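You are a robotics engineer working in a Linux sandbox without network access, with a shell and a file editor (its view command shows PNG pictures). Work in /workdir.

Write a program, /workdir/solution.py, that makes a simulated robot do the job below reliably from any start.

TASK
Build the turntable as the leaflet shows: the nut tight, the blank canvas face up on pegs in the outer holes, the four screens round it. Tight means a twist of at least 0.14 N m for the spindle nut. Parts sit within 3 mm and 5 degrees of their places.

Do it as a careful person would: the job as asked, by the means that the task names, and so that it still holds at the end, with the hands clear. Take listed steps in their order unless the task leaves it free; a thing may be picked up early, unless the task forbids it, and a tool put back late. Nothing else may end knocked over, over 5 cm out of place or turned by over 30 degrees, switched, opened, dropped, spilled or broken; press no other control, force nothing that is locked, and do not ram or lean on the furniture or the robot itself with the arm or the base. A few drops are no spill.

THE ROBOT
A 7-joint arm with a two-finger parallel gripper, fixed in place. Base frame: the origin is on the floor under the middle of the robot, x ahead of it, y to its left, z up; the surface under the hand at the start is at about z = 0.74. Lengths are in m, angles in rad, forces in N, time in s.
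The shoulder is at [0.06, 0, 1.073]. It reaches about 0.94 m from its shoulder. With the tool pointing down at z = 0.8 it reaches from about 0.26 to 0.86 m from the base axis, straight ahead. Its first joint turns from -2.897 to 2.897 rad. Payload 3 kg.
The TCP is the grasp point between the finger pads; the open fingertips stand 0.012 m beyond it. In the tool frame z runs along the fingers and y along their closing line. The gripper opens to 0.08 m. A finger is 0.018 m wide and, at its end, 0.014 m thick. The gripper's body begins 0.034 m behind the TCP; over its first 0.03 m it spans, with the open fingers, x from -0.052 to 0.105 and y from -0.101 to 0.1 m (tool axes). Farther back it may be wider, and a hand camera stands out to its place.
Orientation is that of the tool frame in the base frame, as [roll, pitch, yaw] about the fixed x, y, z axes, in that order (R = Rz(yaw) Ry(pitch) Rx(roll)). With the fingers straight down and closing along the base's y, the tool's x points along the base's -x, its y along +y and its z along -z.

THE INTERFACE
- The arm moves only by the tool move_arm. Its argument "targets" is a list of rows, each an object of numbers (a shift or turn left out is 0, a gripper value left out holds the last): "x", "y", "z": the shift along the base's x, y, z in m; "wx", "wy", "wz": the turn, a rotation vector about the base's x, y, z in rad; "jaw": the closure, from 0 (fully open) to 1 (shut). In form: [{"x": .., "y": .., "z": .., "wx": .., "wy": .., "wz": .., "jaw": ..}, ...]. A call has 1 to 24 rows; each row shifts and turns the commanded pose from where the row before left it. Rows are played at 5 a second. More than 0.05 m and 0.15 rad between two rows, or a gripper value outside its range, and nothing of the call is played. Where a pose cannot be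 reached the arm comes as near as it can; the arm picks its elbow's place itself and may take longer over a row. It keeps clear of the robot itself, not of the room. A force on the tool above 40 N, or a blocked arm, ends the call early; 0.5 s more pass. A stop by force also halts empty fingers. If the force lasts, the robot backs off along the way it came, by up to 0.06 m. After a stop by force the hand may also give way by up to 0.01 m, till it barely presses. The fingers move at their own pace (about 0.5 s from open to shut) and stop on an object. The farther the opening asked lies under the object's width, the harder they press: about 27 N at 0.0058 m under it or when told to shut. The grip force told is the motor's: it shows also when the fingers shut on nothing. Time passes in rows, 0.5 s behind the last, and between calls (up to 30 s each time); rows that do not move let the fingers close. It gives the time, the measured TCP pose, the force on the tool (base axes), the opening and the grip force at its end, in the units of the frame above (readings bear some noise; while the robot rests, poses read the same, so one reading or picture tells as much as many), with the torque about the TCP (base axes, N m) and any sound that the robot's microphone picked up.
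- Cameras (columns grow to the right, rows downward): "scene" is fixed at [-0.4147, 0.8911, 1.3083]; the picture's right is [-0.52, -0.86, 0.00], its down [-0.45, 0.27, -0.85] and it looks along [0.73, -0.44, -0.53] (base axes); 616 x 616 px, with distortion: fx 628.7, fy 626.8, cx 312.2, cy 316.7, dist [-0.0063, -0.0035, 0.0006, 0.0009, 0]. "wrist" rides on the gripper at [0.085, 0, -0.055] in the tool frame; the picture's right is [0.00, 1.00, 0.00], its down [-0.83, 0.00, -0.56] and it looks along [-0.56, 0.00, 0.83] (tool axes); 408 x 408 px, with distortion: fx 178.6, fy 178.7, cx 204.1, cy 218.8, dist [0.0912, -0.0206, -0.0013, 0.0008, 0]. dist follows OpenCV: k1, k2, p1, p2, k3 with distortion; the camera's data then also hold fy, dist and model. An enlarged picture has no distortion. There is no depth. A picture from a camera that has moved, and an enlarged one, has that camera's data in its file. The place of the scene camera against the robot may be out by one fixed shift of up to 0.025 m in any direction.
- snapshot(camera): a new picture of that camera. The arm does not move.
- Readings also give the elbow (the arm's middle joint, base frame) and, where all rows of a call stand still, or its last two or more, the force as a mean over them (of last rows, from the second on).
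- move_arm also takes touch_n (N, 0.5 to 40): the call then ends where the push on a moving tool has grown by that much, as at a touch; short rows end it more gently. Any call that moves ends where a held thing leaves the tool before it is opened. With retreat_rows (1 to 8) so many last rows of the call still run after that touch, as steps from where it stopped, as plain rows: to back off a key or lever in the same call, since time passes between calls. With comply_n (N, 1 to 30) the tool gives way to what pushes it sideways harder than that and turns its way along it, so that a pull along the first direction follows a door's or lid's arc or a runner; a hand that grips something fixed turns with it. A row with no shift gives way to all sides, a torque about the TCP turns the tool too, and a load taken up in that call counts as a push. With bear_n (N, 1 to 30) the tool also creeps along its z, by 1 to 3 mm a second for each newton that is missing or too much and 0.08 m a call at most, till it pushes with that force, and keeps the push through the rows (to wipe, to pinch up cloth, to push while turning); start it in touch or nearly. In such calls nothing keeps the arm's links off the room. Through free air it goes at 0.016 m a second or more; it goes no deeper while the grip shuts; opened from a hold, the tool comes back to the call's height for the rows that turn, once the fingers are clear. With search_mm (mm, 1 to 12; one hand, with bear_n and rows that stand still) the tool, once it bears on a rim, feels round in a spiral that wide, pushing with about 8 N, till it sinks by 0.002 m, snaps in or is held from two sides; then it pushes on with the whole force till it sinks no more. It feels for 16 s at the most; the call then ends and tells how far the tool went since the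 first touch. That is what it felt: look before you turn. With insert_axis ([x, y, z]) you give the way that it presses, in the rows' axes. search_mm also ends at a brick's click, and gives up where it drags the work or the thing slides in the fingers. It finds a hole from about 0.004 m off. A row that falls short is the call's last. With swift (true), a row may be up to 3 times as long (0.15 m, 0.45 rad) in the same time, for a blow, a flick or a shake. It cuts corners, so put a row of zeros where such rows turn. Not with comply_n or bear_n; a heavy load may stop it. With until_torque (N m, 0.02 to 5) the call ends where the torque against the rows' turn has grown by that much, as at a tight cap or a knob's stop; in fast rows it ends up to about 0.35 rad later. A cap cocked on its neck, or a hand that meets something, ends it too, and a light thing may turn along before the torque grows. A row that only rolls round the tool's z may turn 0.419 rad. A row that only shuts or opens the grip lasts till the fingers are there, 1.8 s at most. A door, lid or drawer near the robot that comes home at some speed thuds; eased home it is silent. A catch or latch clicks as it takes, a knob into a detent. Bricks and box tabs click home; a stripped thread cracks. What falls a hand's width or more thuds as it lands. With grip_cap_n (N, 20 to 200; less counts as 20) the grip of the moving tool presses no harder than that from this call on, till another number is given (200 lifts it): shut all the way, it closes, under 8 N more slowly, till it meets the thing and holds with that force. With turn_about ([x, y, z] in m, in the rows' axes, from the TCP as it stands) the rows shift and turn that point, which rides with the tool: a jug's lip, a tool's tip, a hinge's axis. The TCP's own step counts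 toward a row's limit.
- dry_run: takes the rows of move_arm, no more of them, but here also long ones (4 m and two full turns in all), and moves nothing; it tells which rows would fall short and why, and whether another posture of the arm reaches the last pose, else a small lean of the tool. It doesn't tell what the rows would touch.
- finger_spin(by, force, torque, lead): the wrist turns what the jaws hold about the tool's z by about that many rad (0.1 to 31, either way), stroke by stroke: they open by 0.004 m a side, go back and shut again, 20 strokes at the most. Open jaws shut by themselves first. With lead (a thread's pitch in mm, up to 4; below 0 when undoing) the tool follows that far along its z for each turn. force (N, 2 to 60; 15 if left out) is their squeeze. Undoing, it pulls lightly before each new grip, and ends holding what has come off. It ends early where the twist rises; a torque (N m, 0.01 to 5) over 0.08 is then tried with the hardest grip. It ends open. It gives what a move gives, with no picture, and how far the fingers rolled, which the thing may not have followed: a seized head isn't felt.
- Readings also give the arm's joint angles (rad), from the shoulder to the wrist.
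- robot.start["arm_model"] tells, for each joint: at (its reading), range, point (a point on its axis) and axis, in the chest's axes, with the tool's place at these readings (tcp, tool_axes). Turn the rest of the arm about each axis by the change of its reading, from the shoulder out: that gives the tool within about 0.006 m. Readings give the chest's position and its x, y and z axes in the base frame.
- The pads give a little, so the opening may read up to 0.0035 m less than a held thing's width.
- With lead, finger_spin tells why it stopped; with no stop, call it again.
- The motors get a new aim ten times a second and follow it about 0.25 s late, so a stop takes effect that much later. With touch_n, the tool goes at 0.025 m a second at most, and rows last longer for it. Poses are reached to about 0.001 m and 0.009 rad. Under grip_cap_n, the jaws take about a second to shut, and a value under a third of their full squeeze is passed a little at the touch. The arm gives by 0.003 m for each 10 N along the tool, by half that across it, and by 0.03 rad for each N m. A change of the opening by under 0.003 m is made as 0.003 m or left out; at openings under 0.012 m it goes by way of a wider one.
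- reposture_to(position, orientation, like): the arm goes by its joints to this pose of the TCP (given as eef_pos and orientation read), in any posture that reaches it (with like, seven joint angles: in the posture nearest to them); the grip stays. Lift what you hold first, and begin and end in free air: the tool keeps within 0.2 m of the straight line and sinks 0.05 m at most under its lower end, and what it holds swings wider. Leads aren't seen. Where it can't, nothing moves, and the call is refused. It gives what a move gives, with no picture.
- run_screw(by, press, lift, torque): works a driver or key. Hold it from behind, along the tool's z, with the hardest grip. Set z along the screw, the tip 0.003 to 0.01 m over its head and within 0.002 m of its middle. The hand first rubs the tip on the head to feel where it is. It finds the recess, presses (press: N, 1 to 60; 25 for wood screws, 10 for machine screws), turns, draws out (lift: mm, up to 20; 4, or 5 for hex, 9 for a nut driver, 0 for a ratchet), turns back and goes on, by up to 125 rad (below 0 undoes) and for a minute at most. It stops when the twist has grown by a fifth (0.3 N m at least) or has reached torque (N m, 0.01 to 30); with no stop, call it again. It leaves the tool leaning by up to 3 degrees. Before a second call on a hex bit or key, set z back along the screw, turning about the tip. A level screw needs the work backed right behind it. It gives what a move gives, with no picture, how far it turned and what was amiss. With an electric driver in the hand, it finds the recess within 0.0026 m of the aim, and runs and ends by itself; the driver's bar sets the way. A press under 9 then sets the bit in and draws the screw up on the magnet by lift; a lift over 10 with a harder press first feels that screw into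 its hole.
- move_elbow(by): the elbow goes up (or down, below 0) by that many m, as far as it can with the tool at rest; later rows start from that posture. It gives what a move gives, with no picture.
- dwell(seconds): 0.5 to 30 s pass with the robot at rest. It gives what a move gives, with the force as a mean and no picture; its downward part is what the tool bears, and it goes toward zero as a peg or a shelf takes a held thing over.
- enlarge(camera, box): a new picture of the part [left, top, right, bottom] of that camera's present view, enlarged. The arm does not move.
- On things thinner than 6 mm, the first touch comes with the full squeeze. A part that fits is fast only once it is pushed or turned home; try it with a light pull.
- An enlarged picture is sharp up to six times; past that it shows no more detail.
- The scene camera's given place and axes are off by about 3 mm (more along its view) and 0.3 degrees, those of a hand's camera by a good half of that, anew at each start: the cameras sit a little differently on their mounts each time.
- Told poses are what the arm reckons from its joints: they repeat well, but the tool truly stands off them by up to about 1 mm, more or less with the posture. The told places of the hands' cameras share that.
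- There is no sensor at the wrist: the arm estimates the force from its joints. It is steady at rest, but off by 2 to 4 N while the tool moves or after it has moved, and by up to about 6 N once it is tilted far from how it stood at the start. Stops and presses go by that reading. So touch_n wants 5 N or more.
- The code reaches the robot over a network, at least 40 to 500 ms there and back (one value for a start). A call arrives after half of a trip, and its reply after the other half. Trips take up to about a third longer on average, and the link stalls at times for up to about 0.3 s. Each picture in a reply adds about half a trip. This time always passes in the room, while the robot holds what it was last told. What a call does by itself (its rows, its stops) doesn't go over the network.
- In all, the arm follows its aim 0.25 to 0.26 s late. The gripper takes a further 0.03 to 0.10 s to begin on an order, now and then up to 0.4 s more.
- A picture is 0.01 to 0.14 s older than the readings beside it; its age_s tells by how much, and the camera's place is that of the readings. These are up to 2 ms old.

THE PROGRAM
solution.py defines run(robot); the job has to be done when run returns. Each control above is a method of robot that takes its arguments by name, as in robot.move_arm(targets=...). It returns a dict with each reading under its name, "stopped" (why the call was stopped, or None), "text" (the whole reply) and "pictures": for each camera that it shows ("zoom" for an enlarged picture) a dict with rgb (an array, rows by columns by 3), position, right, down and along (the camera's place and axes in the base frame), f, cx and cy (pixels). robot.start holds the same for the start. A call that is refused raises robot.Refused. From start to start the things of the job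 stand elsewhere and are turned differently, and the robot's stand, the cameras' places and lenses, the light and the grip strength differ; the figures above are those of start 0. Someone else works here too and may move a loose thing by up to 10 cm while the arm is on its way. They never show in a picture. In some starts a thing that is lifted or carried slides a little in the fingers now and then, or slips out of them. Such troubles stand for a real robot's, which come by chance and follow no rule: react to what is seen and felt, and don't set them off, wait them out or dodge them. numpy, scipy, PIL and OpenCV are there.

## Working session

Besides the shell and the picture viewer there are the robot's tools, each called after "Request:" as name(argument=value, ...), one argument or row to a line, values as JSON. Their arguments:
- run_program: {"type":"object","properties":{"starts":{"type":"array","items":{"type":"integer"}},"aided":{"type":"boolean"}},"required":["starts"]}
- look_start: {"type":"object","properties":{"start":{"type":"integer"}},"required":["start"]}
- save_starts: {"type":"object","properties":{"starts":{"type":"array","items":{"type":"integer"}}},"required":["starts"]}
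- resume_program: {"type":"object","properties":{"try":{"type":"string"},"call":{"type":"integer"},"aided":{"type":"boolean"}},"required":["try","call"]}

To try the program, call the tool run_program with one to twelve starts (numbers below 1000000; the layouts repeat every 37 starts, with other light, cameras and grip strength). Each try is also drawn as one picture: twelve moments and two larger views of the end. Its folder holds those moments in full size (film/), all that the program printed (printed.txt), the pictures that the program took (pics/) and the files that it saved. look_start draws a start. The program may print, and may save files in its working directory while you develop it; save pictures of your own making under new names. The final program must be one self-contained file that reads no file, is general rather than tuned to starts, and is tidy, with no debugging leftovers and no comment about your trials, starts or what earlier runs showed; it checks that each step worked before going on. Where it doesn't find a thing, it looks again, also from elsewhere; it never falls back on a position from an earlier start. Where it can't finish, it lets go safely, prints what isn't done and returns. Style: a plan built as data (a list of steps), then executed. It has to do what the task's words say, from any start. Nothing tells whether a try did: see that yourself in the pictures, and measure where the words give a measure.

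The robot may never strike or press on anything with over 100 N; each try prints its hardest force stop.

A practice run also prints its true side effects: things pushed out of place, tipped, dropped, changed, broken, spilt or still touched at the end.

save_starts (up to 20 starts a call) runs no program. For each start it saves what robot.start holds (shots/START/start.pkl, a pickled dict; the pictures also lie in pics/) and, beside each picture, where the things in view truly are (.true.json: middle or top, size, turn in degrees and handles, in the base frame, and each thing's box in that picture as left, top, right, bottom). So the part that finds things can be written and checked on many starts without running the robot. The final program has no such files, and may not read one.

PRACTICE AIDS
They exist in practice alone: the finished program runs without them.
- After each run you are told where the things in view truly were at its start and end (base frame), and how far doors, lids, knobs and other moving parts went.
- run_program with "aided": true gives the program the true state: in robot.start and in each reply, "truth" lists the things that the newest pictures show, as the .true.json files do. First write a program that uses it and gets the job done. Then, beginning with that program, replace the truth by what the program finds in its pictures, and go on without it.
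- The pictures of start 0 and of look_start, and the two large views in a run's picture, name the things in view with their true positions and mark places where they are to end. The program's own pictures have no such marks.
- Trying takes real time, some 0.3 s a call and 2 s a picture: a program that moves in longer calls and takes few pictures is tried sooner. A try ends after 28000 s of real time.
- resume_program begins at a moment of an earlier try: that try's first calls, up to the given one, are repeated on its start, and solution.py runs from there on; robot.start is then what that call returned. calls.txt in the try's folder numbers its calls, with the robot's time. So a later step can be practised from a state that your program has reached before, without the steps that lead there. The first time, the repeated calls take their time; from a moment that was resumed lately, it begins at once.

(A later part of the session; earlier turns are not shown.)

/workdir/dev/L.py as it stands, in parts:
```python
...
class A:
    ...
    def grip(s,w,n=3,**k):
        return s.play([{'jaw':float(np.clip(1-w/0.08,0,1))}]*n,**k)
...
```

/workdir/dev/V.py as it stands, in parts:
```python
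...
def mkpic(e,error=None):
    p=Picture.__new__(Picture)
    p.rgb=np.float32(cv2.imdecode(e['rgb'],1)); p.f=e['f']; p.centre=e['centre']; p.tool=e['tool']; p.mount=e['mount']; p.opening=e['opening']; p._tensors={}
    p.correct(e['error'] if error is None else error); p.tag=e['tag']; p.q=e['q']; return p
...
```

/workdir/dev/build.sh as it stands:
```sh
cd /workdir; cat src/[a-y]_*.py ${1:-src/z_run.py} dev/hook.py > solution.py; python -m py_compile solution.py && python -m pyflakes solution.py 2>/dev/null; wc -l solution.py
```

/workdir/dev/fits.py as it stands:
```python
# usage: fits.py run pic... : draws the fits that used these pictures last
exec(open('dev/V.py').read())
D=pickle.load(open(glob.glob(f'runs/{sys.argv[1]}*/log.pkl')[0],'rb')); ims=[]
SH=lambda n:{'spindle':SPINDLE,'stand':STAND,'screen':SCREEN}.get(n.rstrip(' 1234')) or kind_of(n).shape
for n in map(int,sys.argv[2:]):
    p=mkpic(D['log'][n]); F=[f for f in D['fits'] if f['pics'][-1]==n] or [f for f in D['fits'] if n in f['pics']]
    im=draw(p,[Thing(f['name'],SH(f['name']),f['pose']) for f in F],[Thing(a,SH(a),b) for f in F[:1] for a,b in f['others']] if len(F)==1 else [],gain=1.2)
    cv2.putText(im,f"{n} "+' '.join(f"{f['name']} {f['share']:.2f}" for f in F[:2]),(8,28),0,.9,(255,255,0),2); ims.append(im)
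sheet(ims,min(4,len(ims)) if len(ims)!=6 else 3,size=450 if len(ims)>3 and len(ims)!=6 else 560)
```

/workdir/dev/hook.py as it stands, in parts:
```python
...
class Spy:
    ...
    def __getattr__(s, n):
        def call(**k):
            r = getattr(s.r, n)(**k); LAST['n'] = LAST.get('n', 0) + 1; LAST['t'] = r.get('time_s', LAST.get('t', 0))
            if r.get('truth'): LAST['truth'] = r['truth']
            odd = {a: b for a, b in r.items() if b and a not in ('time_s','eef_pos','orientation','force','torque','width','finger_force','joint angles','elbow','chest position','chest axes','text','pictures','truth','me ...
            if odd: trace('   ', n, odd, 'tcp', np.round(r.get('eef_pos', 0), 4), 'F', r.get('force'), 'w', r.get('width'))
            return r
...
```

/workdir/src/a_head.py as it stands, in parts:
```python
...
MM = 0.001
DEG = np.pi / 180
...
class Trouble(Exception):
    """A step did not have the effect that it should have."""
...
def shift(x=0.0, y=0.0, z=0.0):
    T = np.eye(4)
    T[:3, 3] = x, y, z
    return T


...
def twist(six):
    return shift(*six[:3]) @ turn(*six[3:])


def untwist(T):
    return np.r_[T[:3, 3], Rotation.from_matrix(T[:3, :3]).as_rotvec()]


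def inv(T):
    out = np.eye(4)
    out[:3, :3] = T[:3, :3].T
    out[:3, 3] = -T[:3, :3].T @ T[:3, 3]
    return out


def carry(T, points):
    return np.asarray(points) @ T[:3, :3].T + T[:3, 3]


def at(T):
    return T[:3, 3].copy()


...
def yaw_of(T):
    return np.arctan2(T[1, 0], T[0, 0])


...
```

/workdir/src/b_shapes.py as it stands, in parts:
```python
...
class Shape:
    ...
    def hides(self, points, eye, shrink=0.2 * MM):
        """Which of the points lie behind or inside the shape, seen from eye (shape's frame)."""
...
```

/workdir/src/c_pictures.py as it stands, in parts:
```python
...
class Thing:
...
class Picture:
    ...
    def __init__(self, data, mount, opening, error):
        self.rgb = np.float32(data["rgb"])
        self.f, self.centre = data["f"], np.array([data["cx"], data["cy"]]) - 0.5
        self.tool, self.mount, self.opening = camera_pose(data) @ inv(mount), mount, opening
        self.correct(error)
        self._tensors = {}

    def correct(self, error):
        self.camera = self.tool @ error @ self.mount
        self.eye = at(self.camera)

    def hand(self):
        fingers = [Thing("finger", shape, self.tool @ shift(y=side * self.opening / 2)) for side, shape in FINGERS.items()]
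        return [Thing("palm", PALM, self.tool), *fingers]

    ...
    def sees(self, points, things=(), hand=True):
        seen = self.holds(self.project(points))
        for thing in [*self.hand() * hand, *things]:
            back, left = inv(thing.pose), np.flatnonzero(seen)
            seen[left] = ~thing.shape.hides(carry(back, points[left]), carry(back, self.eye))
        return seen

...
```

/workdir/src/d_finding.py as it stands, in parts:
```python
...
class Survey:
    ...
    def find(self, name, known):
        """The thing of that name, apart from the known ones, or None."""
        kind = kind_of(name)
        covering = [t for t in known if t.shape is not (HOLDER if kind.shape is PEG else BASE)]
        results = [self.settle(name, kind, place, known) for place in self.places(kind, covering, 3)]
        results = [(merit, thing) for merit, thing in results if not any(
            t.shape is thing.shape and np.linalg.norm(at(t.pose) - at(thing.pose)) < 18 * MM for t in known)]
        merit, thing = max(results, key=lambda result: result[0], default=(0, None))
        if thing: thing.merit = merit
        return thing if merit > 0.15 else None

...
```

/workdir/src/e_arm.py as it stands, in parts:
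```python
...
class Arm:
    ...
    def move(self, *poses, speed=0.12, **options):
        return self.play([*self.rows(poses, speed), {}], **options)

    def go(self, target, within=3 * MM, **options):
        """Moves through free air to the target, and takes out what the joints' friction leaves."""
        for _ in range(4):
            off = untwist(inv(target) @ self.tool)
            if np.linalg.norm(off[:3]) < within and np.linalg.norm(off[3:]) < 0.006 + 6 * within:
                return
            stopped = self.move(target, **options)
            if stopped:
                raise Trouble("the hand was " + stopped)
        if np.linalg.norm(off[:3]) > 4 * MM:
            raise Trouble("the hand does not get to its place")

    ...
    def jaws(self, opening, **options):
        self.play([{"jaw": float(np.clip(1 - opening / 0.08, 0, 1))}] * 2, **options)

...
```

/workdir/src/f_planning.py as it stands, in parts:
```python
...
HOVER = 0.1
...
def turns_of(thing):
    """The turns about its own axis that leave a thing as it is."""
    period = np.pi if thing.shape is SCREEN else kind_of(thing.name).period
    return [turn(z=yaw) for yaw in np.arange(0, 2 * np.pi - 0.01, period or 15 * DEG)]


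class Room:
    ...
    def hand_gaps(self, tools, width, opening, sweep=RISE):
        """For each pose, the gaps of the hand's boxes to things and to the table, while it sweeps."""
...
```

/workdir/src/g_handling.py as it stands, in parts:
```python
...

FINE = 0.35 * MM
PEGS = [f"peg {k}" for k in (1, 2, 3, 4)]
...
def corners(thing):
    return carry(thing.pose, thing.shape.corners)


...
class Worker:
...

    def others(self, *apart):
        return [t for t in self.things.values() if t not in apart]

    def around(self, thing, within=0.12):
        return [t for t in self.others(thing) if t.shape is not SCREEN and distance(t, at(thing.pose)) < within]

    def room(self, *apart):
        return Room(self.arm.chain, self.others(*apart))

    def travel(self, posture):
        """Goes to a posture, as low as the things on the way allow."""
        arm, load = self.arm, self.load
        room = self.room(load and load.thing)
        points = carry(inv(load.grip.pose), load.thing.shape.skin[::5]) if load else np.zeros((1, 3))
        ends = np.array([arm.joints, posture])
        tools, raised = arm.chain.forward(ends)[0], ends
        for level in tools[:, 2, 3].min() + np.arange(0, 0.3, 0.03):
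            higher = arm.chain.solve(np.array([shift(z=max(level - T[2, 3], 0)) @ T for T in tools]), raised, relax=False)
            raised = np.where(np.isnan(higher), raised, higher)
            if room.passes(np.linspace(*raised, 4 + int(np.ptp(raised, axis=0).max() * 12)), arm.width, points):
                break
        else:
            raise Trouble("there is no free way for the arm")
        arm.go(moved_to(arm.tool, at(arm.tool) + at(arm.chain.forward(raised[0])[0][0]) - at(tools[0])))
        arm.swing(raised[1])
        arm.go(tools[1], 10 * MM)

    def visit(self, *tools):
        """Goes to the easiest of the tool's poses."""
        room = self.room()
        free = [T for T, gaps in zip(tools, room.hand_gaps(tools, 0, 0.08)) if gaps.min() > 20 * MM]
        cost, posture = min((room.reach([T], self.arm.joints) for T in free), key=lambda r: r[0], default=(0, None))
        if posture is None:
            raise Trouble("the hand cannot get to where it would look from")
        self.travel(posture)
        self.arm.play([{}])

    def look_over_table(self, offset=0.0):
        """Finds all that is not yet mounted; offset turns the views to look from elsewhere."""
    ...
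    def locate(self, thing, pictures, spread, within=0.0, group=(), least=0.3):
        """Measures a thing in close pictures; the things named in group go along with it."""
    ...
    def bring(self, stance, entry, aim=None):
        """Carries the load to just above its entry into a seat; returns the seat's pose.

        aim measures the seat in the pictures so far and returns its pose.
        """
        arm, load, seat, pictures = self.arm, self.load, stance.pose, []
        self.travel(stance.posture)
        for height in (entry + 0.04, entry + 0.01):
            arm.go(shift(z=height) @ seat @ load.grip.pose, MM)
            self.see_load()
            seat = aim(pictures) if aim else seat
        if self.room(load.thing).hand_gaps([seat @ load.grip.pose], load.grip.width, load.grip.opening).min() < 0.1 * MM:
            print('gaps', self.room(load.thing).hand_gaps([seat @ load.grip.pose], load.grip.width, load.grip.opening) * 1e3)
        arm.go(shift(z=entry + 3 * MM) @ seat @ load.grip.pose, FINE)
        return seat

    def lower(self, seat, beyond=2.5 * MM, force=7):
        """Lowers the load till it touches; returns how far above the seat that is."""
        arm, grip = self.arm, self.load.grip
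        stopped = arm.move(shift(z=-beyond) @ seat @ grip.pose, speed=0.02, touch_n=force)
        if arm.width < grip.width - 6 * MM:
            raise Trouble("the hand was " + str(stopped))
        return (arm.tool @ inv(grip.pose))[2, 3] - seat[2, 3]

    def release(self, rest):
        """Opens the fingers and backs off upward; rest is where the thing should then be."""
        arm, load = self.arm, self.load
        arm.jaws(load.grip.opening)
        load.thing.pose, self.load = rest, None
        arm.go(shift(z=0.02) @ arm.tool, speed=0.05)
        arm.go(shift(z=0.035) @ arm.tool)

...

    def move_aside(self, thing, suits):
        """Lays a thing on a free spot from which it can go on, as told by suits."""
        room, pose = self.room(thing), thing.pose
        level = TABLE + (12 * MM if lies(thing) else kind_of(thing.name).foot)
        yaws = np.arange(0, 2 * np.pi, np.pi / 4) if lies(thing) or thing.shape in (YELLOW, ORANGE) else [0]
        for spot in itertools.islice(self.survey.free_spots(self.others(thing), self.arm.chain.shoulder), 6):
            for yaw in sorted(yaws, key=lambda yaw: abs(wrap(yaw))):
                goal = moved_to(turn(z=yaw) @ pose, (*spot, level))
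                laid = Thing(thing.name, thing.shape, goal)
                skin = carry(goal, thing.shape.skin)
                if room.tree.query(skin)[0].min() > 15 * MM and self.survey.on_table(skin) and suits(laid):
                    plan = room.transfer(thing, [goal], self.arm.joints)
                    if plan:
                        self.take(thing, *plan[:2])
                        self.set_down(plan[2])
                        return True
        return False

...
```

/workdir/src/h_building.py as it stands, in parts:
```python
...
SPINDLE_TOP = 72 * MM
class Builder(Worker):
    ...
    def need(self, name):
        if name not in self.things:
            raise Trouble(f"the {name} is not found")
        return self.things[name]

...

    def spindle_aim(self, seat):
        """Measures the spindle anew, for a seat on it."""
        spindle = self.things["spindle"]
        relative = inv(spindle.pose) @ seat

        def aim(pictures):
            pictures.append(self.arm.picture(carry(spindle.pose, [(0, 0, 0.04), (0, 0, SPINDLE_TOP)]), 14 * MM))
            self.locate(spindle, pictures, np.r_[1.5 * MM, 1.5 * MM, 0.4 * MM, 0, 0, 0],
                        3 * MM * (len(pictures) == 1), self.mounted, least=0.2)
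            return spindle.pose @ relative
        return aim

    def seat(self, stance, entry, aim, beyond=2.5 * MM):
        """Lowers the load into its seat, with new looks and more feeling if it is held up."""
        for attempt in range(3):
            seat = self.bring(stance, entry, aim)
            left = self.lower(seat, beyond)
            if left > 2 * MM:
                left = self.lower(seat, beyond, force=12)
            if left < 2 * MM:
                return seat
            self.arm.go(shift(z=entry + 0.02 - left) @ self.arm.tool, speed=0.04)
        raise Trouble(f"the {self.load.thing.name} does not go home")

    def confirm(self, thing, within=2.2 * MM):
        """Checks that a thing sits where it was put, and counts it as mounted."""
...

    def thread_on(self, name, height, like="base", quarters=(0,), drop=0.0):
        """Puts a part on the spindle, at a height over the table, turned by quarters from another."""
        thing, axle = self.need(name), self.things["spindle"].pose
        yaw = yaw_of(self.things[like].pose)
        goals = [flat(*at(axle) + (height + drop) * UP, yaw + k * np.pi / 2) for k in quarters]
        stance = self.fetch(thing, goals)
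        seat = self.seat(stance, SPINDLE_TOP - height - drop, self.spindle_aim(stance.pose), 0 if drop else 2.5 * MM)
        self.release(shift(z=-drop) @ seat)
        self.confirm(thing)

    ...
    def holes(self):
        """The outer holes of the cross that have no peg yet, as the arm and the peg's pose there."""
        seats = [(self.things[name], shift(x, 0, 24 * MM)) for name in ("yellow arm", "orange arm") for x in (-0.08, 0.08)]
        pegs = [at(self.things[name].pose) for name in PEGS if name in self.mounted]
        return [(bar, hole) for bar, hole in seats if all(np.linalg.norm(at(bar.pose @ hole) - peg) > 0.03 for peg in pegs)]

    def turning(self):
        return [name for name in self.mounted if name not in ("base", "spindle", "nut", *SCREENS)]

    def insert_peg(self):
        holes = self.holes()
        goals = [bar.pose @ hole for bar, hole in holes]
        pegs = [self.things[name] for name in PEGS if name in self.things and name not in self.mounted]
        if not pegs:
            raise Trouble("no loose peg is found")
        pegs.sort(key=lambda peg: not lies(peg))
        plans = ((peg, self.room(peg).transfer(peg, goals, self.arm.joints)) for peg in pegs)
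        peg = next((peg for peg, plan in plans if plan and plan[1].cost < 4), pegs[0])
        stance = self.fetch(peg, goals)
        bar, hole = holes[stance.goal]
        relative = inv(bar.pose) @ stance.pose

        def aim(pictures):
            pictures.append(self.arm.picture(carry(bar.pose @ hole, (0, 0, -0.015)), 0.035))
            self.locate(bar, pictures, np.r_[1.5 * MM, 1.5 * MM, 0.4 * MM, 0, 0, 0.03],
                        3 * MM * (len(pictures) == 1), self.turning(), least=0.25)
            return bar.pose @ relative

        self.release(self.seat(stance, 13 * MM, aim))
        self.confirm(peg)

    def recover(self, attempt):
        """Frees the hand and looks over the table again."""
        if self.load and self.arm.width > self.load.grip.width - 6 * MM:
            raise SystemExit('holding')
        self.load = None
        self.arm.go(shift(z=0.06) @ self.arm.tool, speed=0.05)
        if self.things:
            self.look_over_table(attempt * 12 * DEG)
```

View /workdir/start0/pics/000_scene.png

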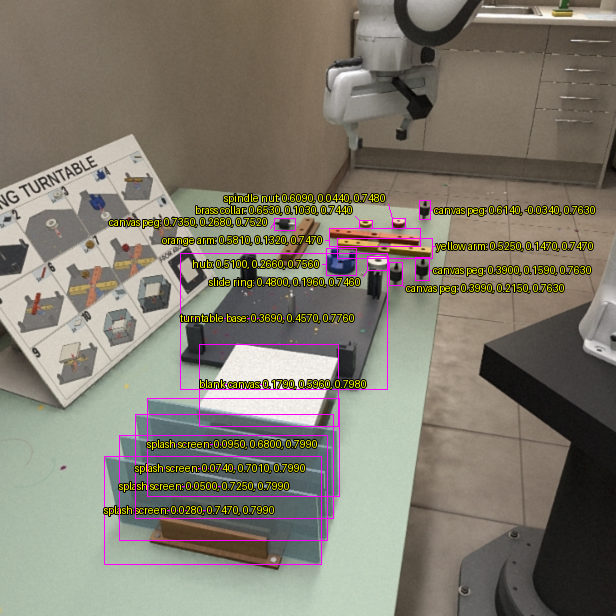

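```bash
cd /workdir && python - <<'E'
import re
def sub(f,a,b,n=1):
    s=open(f).read(); assert s.count(a)>=1,(f,a); open(f,'w').write(s.replace(a,b) if n==0 else s.replace(a,b,n))
sub('src/c_pictures.py','''        self.correct(error)
        self._tensors = {}
''','''        self.correct(error)
        self.held, self._tensors = [], {}
''')
sub('src/c_pictures.py','''for thing in [*self.hand() * hand, *things]:''','''for thing in [*self.hand() * hand, *self.held, *things]:''')
sub('dev/V.py',"p._tensors={}","p._tensors={}; p.held=[]")
sub('src/d_finding.py',"        if thing: thing.merit = merit\n","")
sub('src/e_arm.py','''        for _ in range(4):
            off = untwist(inv(target) @ self.tool)
            if np.linalg.norm(off[:3]) < within and np.linalg.norm(off[3:]) < 0.006 + 6 * within:
                return
            stopped = self.move(target, **options)
            if stopped:
                raise Trouble("the hand was " + stopped)
        if np.linalg.norm(off[:3]) > 4 * MM:
''','''        for _ in range(5):
            off = untwist(inv(self.tool) @ target)
            if np.linalg.norm(off[:3]) < within and np.linalg.norm(off[3:]) < 0.003 + 6 * within:
                return
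            slight = np.linalg.norm(off[:3]) < 1.5 * MM and np.linalg.norm(off[3:]) < 0.015
            stopped = self.move(self.tool @ twist(0.6 * off) if slight else target, **options)
            if stopped:
                raise Trouble("the hand was " + stopped)
        if np.linalg.norm(at(self.tool) - at(target)) > max(within, 4 * MM):
''')
sub('src/g_handling.py','FINE = 0.35 * MM','FINE = 0.55 * MM')
sub('src/g_handling.py','''    def others(self, *apart):
        return [t for t in self.things.values() if t not in apart]
''','''    def others(self, *apart):
        return [t for t in self.things.values() if t not in (*apart, self.load and self.load.thing)]

    def picture(self, points, margin=8 * MM):
        """A picture of the points that knows what the load hides."""
        picture = self.arm.picture(points, margin)
        if self.load:
            picture.held = [Thing("load", self.load.thing.shape, picture.tool @ inv(self.load.grip.pose))]
        return picture
''')
sub('src/g_handling.py','room = self.room(load and load.thing)','room = self.room()')
sub('src/g_handling.py','''        if self.room(load.thing).hand_gaps([seat @ load.grip.pose], load.grip.width, load.grip.opening).min() < 0.1 * MM:
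            print('gaps', self.room(load.thing).hand_gaps([seat @ load.grip.pose], load.grip.width, load.grip.opening) * 1e3)
''','''        if self.room().hand_gaps([seat @ load.grip.pose], load.grip.width, load.grip.opening).min() < 0.1 * MM:
            raise Trouble(f"the {load.thing.name} has slid too far in the fingers")
''')
sub('src/g_handling.py','''    def move_aside(self''','''    def put_back(self):
        """Lowers the load by feel where it came from."""
        arm, load = self.arm, self.load
        stance = self.room().stance([load.source], turns_of(load.thing), load.grip, arm.joints)
        seat = stance.pose if stance else shift(z=3 * MM) @ load.source
        self.visit(shift(z=HOVER) @ seat @ load.grip.pose)
        arm.go(shift(z=0.03) @ seat @ load.grip.pose, FINE)
        self.lower(seat, force=6)
        self.release(seat)

    def move_aside(self''')
s=open('src/h_building.py').read()
a=s.index('    def spindle_aim'); b=s.index('    def seat(')
s=s[:a]+'''    def aim_by(self, guide, seat):
        """Measures a mounted part anew, for a seat that goes along with it."""
        relative, turns = inv(guide.pose) @ seat, guide.name in self.turning()

        def aim(pictures):
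            points = corners(guide) if turns else carry(guide.pose, [(0, 0, 0.04), (0, 0, SPINDLE_TOP)])
            middle = at(guide.pose @ relative)
            pictures.append(self.picture(np.clip(points, middle - 0.07, middle + 0.07), 8 * MM if turns else 14 * MM))
            self.locate(guide, pictures, np.r_[1.5 * MM, 1.5 * MM, 0.4 * MM, 0, 0, 0.03 * turns],
                        3 * MM * (len(pictures) == 1), self.turning() if turns else self.mounted, least=0.22)
            return guide.pose @ relative
        return aim

'''+s[b:]
s=s.replace('''    def thread_on(self, name, height, like="base", quarters=(0,), drop=0.0):
        """Puts a part on the spindle, at a height over the table, turned by quarters from another."""
        thing, axle = self.need(name), self.things["spindle"].pose
        yaw = yaw_of(self.things[like].pose)
''','''    def thread_on(self, name, height, guide="spindle", quarters=(0,), drop=0.0):
        """Puts a part on the spindle, at a height over the table, turned by quarters from its guide."""
        thing, axle, guide = self.need(name), self.things["spindle"].pose, self.things[guide]
        yaw = yaw_of(guide.pose)
''').replace("self.spindle_aim(stance.pose), 0 if drop","self.aim_by(guide, stance.pose), 0 if drop").replace("self.spindle_aim(stance.pose)",'self.aim_by(self.things["spindle"], stance.pose)')
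a=s.index('        bar, hole = holes[stance.goal]'); b=s.index('        self.confirm(peg)')
s=s[:a]+'''        self.release(self.seat(stance, 13 * MM, self.aim_by(holes[stance.goal][0], stance.pose)))
'''+s[b:]
a=s.index('    def recover')
s=s[:a]+'''    def recover(self, attempt):
        """Frees the hand and looks over the table again."""
        arm = self.arm
        if self.load and arm.width < self.load.grip.width - 6 * MM:
            self.load = None
        if not self.load:
            arm.jaws(max(arm.width, 0.015) + 4 * MM)
        arm.go(shift(z=0.06) @ arm.tool, speed=0.05)
        if self.load:
            self.put_back()
        if self.things:
            self.look_over_table(attempt * 12 * DEG)
'''
open('src/h_building.py','w').write(s)
sub('src/z_run.py','like=','guide=',0)
sub('dev/hook.py',"""'mean torque',"joints allow a turn about the tool's z of")}""","""'mean torque') and not a.startswith(('joints allow','stopped in row'))}
            if odd.get('stopped'): odd['stopped'] = odd['stopped'][:60]""")
E
sh dev/build.sh
```

```text
1440 solution.py
```

Request:
run_program(
  starts=[20,17],
  aided=true,
)

```text
start 20: the program ran to its end; ended at 694 s after 402 calls; force stops 0; side effects: none; picture: runs/018_start20/film.png
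truly, at the start (base frame, m): turntable base middle [0.273, 0.405, 0.776], turned -45.0 degrees; slide ring middle [0.41, 0.265, 0.746], turned -64.0 degrees; hub middle [0.672, 0.39, 0.756], turned 34.0 degrees; yellow arm middle [0.456, 0.154, 0.747], turned 52.0 degrees; orange arm middle [0.65, 0.067, 0.747], turned -129.0 degrees; brass collar middle [0.509, 0.116, 0.744], turned -138.0 degrees; canvas peg middle [0.345, 0.147, 0.763], turned -21.0 degrees; canvas peg middle [0.586, 0.447, 0.763], turned -16.0 degrees; canvas peg middle [0.495, -0.003, 0.763], turned -29.0 degrees; canvas peg middle [0.71, 0.226, 0.763], turned -43.0 degrees; blank canvas middle [0.108, 0.596, 0.798], turned -45.0 degrees; splash screen middle [-0.043, 0.747, 0.799], turned 45.0 degrees; splash screen middle [-0.02, 0.725, 0.799], turned 45.0 degrees; splash screen middle [0.004, 0.701, 0.799], turned 45.0 degrees; splash screen middle [0.025, 0.68, 0.799], turned 45.0 degrees; spindle nut middle [0.528, 0.042, 0.748], turned -176.0 degrees
truly, at the end (base frame, m): turntable base middle [0.272, 0.404, 0.776], turned -45.0 degrees; slide ring middle [0.272, 0.404, 0.76], turned -61.0 degrees; hub middle [0.272, 0.404, 0.782], turned -46.0 degrees; yellow arm middle [0.272, 0.404, 0.787], turned 134.0 degrees; orange arm middle [0.272, 0.404, 0.787], turned -136.0 degrees; brass collar middle [0.272, 0.404, 0.798], turned -3.0 degrees; canvas peg middle [0.216, 0.462, 0.804], turned -38.0 degrees; canvas peg middle [0.215, 0.348, 0.804], turned 28.0 degrees; canvas peg middle [0.327, 0.347, 0.804], turned 105.0 degrees; canvas peg middle [0.329, 0.459, 0.804], turned 1.0 degrees; blank canvas middle [0.108, 0.596, 0.798], turned -45.0 degrees; splash screen middle [-0.043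, 0.747, 0.799], turned 45.0 degrees; splash screen middle [-0.02, 0.725, 0.799], turned 45.0 degrees; splash screen middle [0.004, 0.701, 0.799], turned 45.0 degrees; splash screen middle [0.025, 0.68, 0.799], turned 45.0 degrees; spindle nut middle [0.272, 0.404, 0.812], turned 128.0 degrees
orange arm across it: the arm was the held thing left the tool; the commanded pose is now the measured one

start 17: the program ran to its end; ended at 627 s after 357 calls; force stops 0; side effects: none; picture: runs/018_start17/film.png
truly, at the start (base frame, m): turntable base middle [0.32, 0.391, 0.776], turned -45.0 degrees; slide ring middle [0.616, 0.114, 0.746], turned 165.0 degrees; hub middle [0.673, 0.336, 0.756], turned 61.0 degrees; yellow arm middle [0.453, 0.177, 0.747], turned 42.0 degrees; orange arm middle [0.674, -0.004, 0.747], turned 36.0 degrees; brass collar middle [0.388, 0.214, 0.744], turned 88.0 degrees; canvas peg middle [0.497, 0.311, 0.763], turned -13.0 degrees; canvas peg middle [0.595, 0.265, 0.772], turned -45.0 degrees; canvas peg middle [0.574, 0.194, 0.763], turned 100.0 degrees; canvas peg middle [0.493, 0.093, 0.763], turned -165.0 degrees; blank canvas middle [0.144, 0.561, 0.798], turned -45.0 degrees; splash screen middle [-0.008, 0.712, 0.799], turned 45.0 degrees; splash screen middle [0.015, 0.689, 0.799], turned 45.0 degrees; splash screen middle [0.039, 0.665, 0.799], turned 45.0 degrees; splash screen middle [0.06, 0.644, 0.799], turned 45.0 degrees; spindle nut middle [0.542, 0.022, 0.748], turned 163.0 degrees
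truly, at the end (base frame, m): turntable base middle [0.32, 0.39, 0.776], turned -45.0 degrees; slide ring middle [0.32, 0.39, 0.76], turned 149.0 degrees; hub middle [0.32, 0.39, 0.782], turned 44.0 degrees; yellow arm middle [0.32, 0.39, 0.787], turned 44.0 degrees; orange arm middle [0.32, 0.39, 0.787], turned 133.0 degrees; brass collar middle [0.32, 0.39, 0.798], turned 90.0 degrees; canvas peg middle [0.375, 0.332, 0.804], turned -15.0 degrees; canvas peg middle [0.377, 0.445, 0.804], turned -2.0 degrees; canvas peg middle [0.265, 0.449, 0.804], turned 112.0 degrees; canvas peg middle [0.262, 0.334, 0.804], turned -122.0 degrees; blank canvas middle [0.144, 0.561, 0.798], turned -45.0 degrees; splash screen middle [-0.008, 0.712, 0.799], turned 45.0 degrees; splash screen middle [0.015, 0.689, 0.799], turned 45.0 degrees; splash screen middle [0.039, 0.665, 0.799], turned 45.0 degrees; splash screen middle [0.06, 0.644, 0.799], turned 45.0 degrees; spindle nut middle [0.32, 0.39, 0.812], turned -147.0 degrees
```

```bash
cd /workdir && grep -v check_neighbours runs/018_start20/trace.txt | cut -c1-210 | sed -n '20,200p'
```

```text
 128.6 c109 confirm hub p47 sh 0.68 d [ 0.1  0.5 -0.1] [-0.1  0.1  0.1] at [0.2734 0.4051 0.7664] | true-est [ 0.6 -0.2 -0.4] tilt 0
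 135.7 c115 take yellow arm p49 sh 0.76 d [-0.1  0.2 -0.2] [-0.   0.  -0.2] at [0.4564 0.1543 0.7399] | true-est [-0.4 -0.3  0.1] tilt 0
 138.2 c117 take yellow arm p50 sh 0.76 d [ 0.   0.1 -0.1] [-0.  0. -0.] at [0.4564 0.1543 0.7399] | true-est [-0.4 -0.3  0.1] tilt 0
 147.2 c123 take yellow arm lean -12 cost 0.4 w 0.0235
 153.3 c127 see_load yellow arm p51 sh 0.74 d [ 0.  -0.2 -0.2] [-0.  -0.1  0.1] at [0.273  0.4047 0.853 ] | true-est [-0.   0.3 -0. ] tilt 0
 153.3 c128 aim hub p52 sh 0.50 d [ 0.4  0.1 -0. ] [ 0.  -0.  -0.1] at [0.2737 0.4047 0.7665] | true-est [ 0.3  0.3 -0.5] tilt 0
 156.7 c131 see_load yellow arm p53 sh 0.72 d [-0. -0.  0.] [-0.  0.  0.] at [0.2735 0.4051 0.8224] | true-est [ 0.5 -0.1 -0.4] tilt 0
 156.7 c132 aim hub p54 sh 0.46 d [ 0. -0.  0.] [ 0.  -0.  -0.1] at [0.2737 0.4047 0.7665] | true-est [ 0.3  0.3 -0.5] tilt 0
 166.5 c138     move_arm {'stopped': 'stopped in row 11: the force on the tool changed by as much '} tcp [0.3032 0.3753 0.7958] F [-1.9, 0.1, 1.6] w 0.0235
 166.5 c138 lower left -0.3
 170.8 c142 confirm yellow arm p55 sh 0.81 d [-0.7 -0.8 -0.4] [ 0.4 -0.2 -0.4] at [0.273  0.4039 0.7801] | true-est [ 0.   0.1 -0.1] tilt 0
 174.8 c146 take orange arm p57 sh 0.72 d [ 0.5  1.1 -0.1] [-0.   0.  -0.1] at [0.6499 0.0674 0.7398] | true-est [ 0.1 -0.4  0.2] tilt 0
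 177.2 c148 take orange arm p58 sh 0.71 d [-0.1  0.2 -0.2] [-0.  0. -0.] at [0.6498 0.0676 0.7396] | true-est [ 0.2 -0.6  0.4] tilt 0
 185.0 c153 take orange arm lean 0 cost 0.2 w 0.0235
 186.8 c154     reposture_to {'stopped': 'the held thing left the tool; the commanded pose is now the '} tcp [0.5243 0.2336 0.8381] F [-3.3, 7.7, 4.0] w 0.0
 186.8 c154 !! travel the arm was the held thing left the tool; the commanded pose is now the measured one
 210.7 c188 look_over_table leaflet[0.38  0.674] holder[0.579 0.28 ] rack[-0.009  0.714] stand[0.108 0.596] canvas[0.108 0.596] orange arm[0.585 0.18 ] nut[0.528 0.042] collar[0.509 0.116] peg 1[ 0.495 -0.003] 
 222.4 c192 take orange arm p84 sh 0.77 d [ 0.5  0.8 -0.2] [0. 0. 0.] at [0.5859 0.1805 0.7399] | true-est [0.1 0.5 0.1] tilt 0
 224.8 c194 take orange arm p85 sh 0.75 d [0.2 0.  0.1] [ 0.  0. -0.] at [0.5861 0.1805 0.7401] | true-est [-0.1  0.5 -0.1] tilt 0
 237.2 c203 take orange arm lean 0 cost 0.4 w 0.0235
 240.6 c206 see_load orange arm p86 sh 0.69 d [ 0.2 -0.1  0.2] [-0.1  0.3  0. ] at [0.2732 0.4051 0.8527] | true-est [-0.2 -0.   0.3] tilt 0
 240.6 c207 aim yellow arm p87 sh 0.82 d [-0.8 -0.6 -0.3] [ 0. -0.  0.] at [0.273  0.4041 0.7802] | true-est [ 0.  -0.1 -0.2] tilt 0
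 244.0 c210 see_load orange arm p88 sh 0.72 d [-0. -0.  0.] [-0. -0. -0.] at [0.2726 0.4044 0.8213] | true-est [ 0.4 -0.4  0.7] tilt 0
 244.0 c211 aim yellow arm p89 sh 0.77 d [ 0.2  0.1 -0.3] [ 0. -0. -0.] at [0.2731 0.4042 0.7799] | true-est [-0.1 -0.2  0.1] tilt 0
 253.7 c217 lower left 0.3
 258.4 c221 confirm orange arm p90 sh 0.76 d [0.8 0.4 0.3] [-0.   0.3 -0.2] at [0.2735 0.4046 0.7802] | true-est [ 0.5  0.4 -0.2] tilt 0
 264.6 c225 take collar p92 sh 0.68 d [ 0.5  0.1 -0.4] [ 0.  0. -0.] at [0.5095 0.1158 0.7398] | true-est [-0.5  0.2 -0.3] tilt 0
 267.2 c227 take collar p93 sh 0.64 d [ 0.   0.1 -0.1] [ 0.  0. -0.] at [0.5095 0.116  0.7397] | true-est [-0.5  0.  -0.2] tilt 0
 276.0 c233 take collar lean 0 cost 0.2 w 0.0264
 281.7 c237 see_load collar p94 sh 0.71 d [ 0.3 -0.1 -0.6] [ 0.1  0.4 -0. ] at [0.2728 0.4042 0.8532] | true-est [ 0.2 -0.3 -0.7] tilt 0
 281.7 c238 aim spindle p95 sh 0.72 d [-0.3 -0.1  0.1] [-0. -0.  0.] at [0.273  0.4046 0.7406] 
 286.4 c242 see_load collar p96 sh 0.74 d [ 0.1 -0.   0. ] [ 0.   0.1 -0. ] at [0.2722 0.4049 0.8231] | true-est [ 0.8  0.1 -0.6] tilt 0
 286.4 c243 aim spindle p97 sh 0.67 d [ 0.  0. -0.] [ 0. -0.  0.] at [0.273  0.4046 0.7406] 
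 295.6 c249     move_arm {'stopped': 'stopped in row 8: the force on the tool changed by as much a'} tcp [0.2727 0.4051 0.8076] F [-2.2, -0.7, 1.9] w 0.0264
 295.6 c249 lower left -0.5
 299.7 c253 confirm collar p98 sh 0.70 d [-0.7  0.3 -0.6] [-0.6 -0.5 -0. ] at [0.2723 0.4048 0.7939] | true-est [ 0.8  0.1 -0.4] tilt 0
 304.8 c257 take nut p100 sh 0.36 d [-0.6  0.5  0.1] [ 0. -0. -0.] at [0.5281 0.042  0.7403] | true-est [-0.1  0.   0.2] tilt 0
 307.9 c259 take nut p101 sh 0.31 d [-0.1 -0.   0.2] [ 0. -0. -0.] at [0.528  0.0419 0.7404] | true-est [-0.   0.1  0.1] tilt 0
 316.7 c265 take nut lean 0 cost 0.3 w 0.0287
 321.0 c268 see_load nut p102 sh 0.34 d [-4.1  0.1  2.5] [-0.2  0.6 -0. ] at [0.2765 0.4071 0.8502] | true-est [-3.6 -3.1  2.3] tilt 0
 321.0 c269 aim spindle p103 sh 0.57 d [0.2 0.3 0.1] [ 0.  0. -0.] at [0.2733 0.4049 0.7406] 
 323.4 c271 see_load nut p104 sh 0.36 d [ 0.3 -0.2 -0.2] [-0.2  0.3  0. ] at [0.2724 0.4046 0.8223] | true-est [-2.4 -2.6  2.2] tilt 1
 323.4 c272 aim spindle p105 sh 0.54 d [-0.1  0.  -0.1] [ 0. -0.  0.] at [0.2731 0.4049 0.7405] 
 330.5 c277 lower left -1.5
 395.1 c278     finger_spin {'fingers rolled': 17.802, 'strokes': 7} tcp [0.272  0.4027 0.8237] F [-1.0, -1.4, 0.8] w 0.0447
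 458.2 c279     finger_spin {'fingers rolled': 15.708, 'strokes': 6} tcp [0.272  0.4037 0.821 ] F [-1.6, -1.4, 1.0] w 0.0447
 493.6 c280     finger_spin {'stopped': 'the twist at the wrist rose to the torque asked for', 'fingers rolled': 5.428, 'strokes': 4} tcp [0.272  0.4038 0.8192] F [-1.4, -1.2, 1.8] w 0.0447
 494.9 c282 confirm nut p106 sh 0.35 d [-0.2 -0.1 -1.9] [0.5 1.  0. ] at [0.2729 0.4049 0.8027] | true-est [-1.  -0.8  1.8] tilt 0
 516.1 c285 take peg 1 p107 sh 0.72 d [ 0.3 -0.3 -0.1] [-0.  0.  0.] at [ 0.495  -0.0035  0.7632] | true-est [ 0.   0.5 -0.8] tilt 0
 518.0 c287 take peg 1 p108 sh 0.75 d [0.1 0.  0. ] [-0.  0.  0.] at [ 0.495  -0.0035  0.7633] | true-est [-0.   0.5 -0.9] tilt 0
 534.2 c299 take peg 1 lean 0 cost 0.3 w 0.0229
 539.3 c303 see_load peg 1 p109 sh 0.58 d [-0.1 -0.3  0.3] [0.  1.4 0. ] at [0.3288 0.3471 0.8567] | true-est [ 0.2 -0.1 -0.3] tilt 0
 539.3 c304 aim yellow arm p110 sh 0.73 d [-1.5 -1.5  0.2] [-0.  -0.   0.3] at [0.2715 0.403  0.7802] | true-est [ 0.5 -0.  -0.2] tilt 0
 541.7 c306 see_load peg 1 p111 sh 0.56 d [ 0.1  0.1 -0.1] [ 0.2  0.1 -0. ] at [0.3275 0.346  0.8271] | true-est [0.5 0.  0.3] tilt 1
 541.7 c307 aim yellow arm p112 sh 0.70 d [ 0. -0.  0.] [ 0.  0. -0.] at [0.2716 0.403  0.7802] | true-est [ 0.4  0.  -0.2] tilt 0
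 548.1 c311 lower left -1.8
 552.4 c315 confirm peg 1 p113 sh 0.65 d [-0.5  1.  -0.3] [ 0.   0.1 -0. ] at [0.3271 0.3469 0.804 ] | true-est [ 0.9  0.1 -0.6] tilt 0
 568.8 c318 take peg 2 p114 sh 0.77 d [-0.1 -1.  -0.1] [-0.  0.  0.] at [0.3448 0.1462 0.7631] | true-est [ 0.2  0.8 -0.7] tilt 0
 570.8 c320 take peg 2 p115 sh 0.74 d [0.2 0.  0.3] [-0.  0. -0.] at [0.345  0.1462 0.7634] | true-est [ 0.   0.8 -1. ] tilt 0
 587.0 c332 take peg 2 lean 12 cost 1.1 w 0.0229
 592.2 c336 see_load peg 2 p116 sh 0.68 d [-0.1 -0.2  0.2] [ 0.1  0.1 -0. ] at [0.2152 0.4596 0.8572] | true-est [0.8 0.4 0.2] tilt 0
 592.2 c337 aim yellow arm p117 sh 0.72 d [-0.9  1.  -0.1] [-0. -0. -0.] at [0.2706 0.4039 0.7801] | true-est [ 0.4  0.1 -0.1] tilt 0
 594.6 c339 see_load peg 2 p118 sh 0.62 d [-0. -0.  0.] [-0.  -0.2 -0. ] at [0.2144 0.4612 0.8263] | true-est [ 0.6 -0.2  0.1] tilt 0
 594.6 c340 aim yellow arm p119 sh 0.73 d [ 0.  -0.1 -0. ] [-0. -0. -0.] at [0.2707 0.4038 0.7801] | true-est [ 0.3  0.2 -0.1] tilt 0
 603.3 c346 lower left -2.2
 607.6 c350 confirm peg 2 p120 sh 0.69 d [ 0.7  0.2 -0.1] [-0.5 -0.3  0. ] at [0.2153 0.4611 0.8039] | true-est [-0.3 -0.1 -0.5] tilt 0
 625.0 c354 take peg 3 p121 sh 0.72 d [0.5 1.2 0.1] [-0.  0.  0.] at [0.7098 0.2256 0.763 ] | true-est [ 0.2  0.4 -0.6] tilt 0
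 627.0 c356 take peg 3 p122 sh 0.58 d [ 0.3  0.4 -0.1] [ 0.  0. -0.] at [0.71   0.2259 0.7629] | true-est [-0.   0.1 -0.5] tilt 0
 636.1 c362 take peg 3 lean 0 cost 0.5 w 0.0229
 641.1 c365 see_load peg 3 p123 sh 0.65 d [ 0.2  0.4 -0. ] [0.2 0.5 0. ] at [0.3265 0.4604 0.8575] | true-est [-0.5 -0.4 -0.1] tilt 0
 641.1 c366 aim orange arm p124 sh 0.67 d [ 1.6 -0.1  0.1] [ 0.  -0.  -0.2] at [0.2719 0.4037 0.7801] | true-est [ 0.1  0.3 -0.1] tilt 0
 643.5 c368 see_load peg 3 p125 sh 0.58 d [ 0.  0. -0.] [0.  0.2 0. ] at [0.3287 0.4598 0.8267] | true-est [ 0.3 -0.8 -0.3] tilt 0
 643.5 c369 aim orange arm p126 sh 0.68 d [-0.   0.   0.1] [ 0. -0. -0.] at [0.2718 0.4037 0.7802] | true-est [ 0.2  0.3 -0.2] tilt 0
 647.7 c371 lower left -2.1
 652.0 c375 confirm peg 3 p127 sh 0.62 d [ 0.3  0.4 -0.7] [-0.5  0.7  0. ] at [0.3296 0.4598 0.8035] | true-est [-0.6 -0.8 -0.1] tilt 0
 663.1 c378 take peg 4 p128 sh 0.72 d [ 0.9  0.2 -0. ] [0. 0. 0.] at [0.5863 0.4467 0.7629] | true-est [-0.3  0.3 -0.5] tilt 0
 665.0 c380 take peg 4 p129 sh 0.72 d [ 0.1 -0.1 -0.3] [ 0.  0. -0.] at [0.5864 0.4466 0.7626] | true-est [-0.4  0.4 -0.2] tilt 0
 673.9 c385 take peg 4 lean 0 cost 0.2 w 0.0229
 678.1 c388 see_load peg 4 p130 sh 0.60 d [ 0.2  0.  -0. ] [0.  0.2 0. ] at [0.2147 0.3484 0.8576] | true-est [-0.7 -0.4 -0.2] tilt 0
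 678.1 c389 aim orange arm p131 sh 0.64 d [-0.1 -0.6  0.2] [-0.  0.  0.] at [0.2717 0.4032 0.7804] | true-est [ 0.3  0.8 -0.4] tilt 0
 680.4 c391 see_load peg 4 p132 sh 0.54 d [ 0. -0. -0.] [-0.1  0.2  0. ] at [0.2142 0.3477 0.8266] | true-est [-0.2 -0.7 -0.2] tilt 0
 680.4 c392 aim orange arm p133 sh 0.58 d [ 0.2 -0.1 -0. ] [ 0.   0.  -0.4] at [0.2719 0.403  0.7804] | true-est [ 0.1  1.  -0.4] tilt 0
 689.2 c398 lower left -2.0
 693.5 c402 confirm peg 4 p134 sh 0.66 d [ 0.3  0.7 -0.4] [-0.3  0.2 -0. ] at [0.2144 0.3483 0.804 ] | true-est [ 0.6 -0.3 -0.6] tilt 0
 693.5 c402 cpu 79.77530676299999
```

View /workdir/runs/018_start20/film.png

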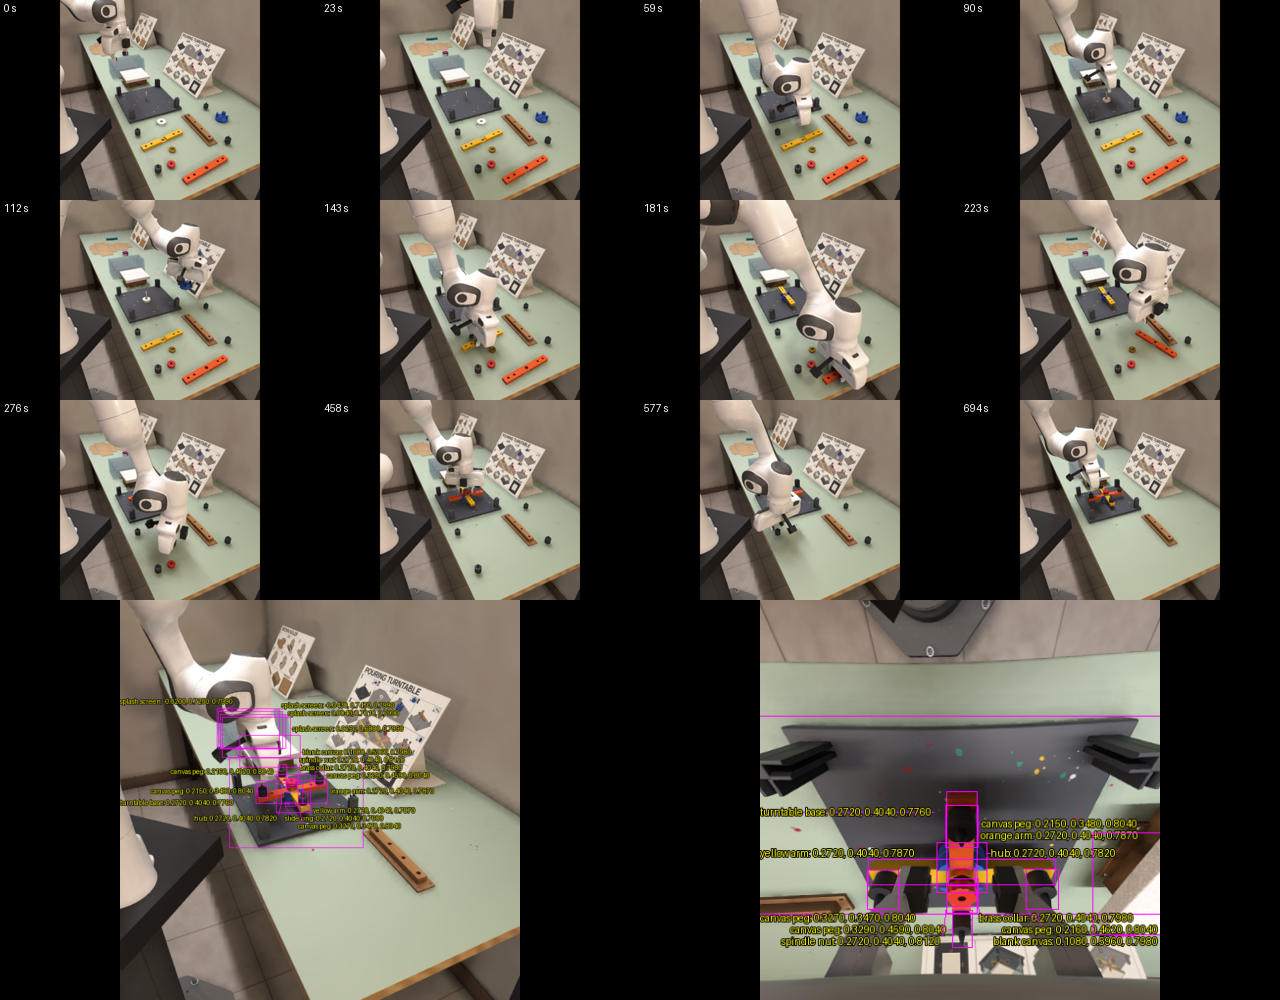

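```bash
cd /workdir && python dev/fits.py 018_start20 100 101 102 104 106 98 113 110; grep -E "nut|!!" runs/018_start17/trace.txt | cut -c1-200
```

```text
  26.2 c41 look_over_table canvas[0.143 0.561] leaflet[0.489 0.545] holder[0.615 0.247] rack[0.024 0.678] yellow arm[0.454 0.178] orange arm[ 0.676 -0.004] hub[0.674 0.337] slide ring[0.617 0.115] nut
  50.4 c51 check_neighbours nut p32 sh 0.35 d [-0.3 -0.4  0. ] [0. 0. 0.] at [0.5419 0.0223 0.7398] | true-est [ 0.1 -0.3  0.7] tilt 0
 135.9 c117 check_neighbours nut p48 sh 0.43 d [-0.8  1.3  0. ] [-0.  0. -0.] at [0.5411 0.0236 0.7398] | true-est [ 0.9 -1.6  0.7] tilt 0
 179.7 c151 check_neighbours nut p56 sh 0.29 d [ 1.3 -0.7 -0. ] [ 0. -0. -0.] at [0.5424 0.0229 0.7398] | true-est [-0.4 -0.9  0.7] tilt 0
 251.8 c210 take nut p73 sh 0.37 d [-0.  -1.1  0. ] [ 0. -0. -0.] at [0.5423 0.0217 0.7398] | true-est [-0.3  0.3  0.7] tilt 0
 254.2 c212 take nut p74 sh 0.32 d [0. 0. 0.] [ 0.  0. -0.] at [0.5424 0.0218 0.7398] | true-est [-0.4  0.2  0.7] tilt 0
 264.1 c219 take nut lean 0 cost 0.3 w 0.0286
 268.3 c222 see_load nut p75 sh 0.39 d [-1.3  0.1  0.7] [0.  2.2 0. ] at [0.3222 0.3923 0.8523] | true-est [-2.4 -1.5  1.2] tilt 0
 270.7 c225 see_load nut p77 sh 0.37 d [-0.2  0.   0.2] [-0.2  0.4  0. ] at [0.3197 0.3908 0.8227] | true-est [-1.7 -1.8  0.8] tilt 2
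 435.6 c233 confirm nut p79 sh 0.34 d [-0.3  0.3 -0.7] [-1.1 -0.3 -0. ] at [0.3199 0.3911 0.8042] | true-est [ 0.1 -1.2  0.3] tilt 0
```

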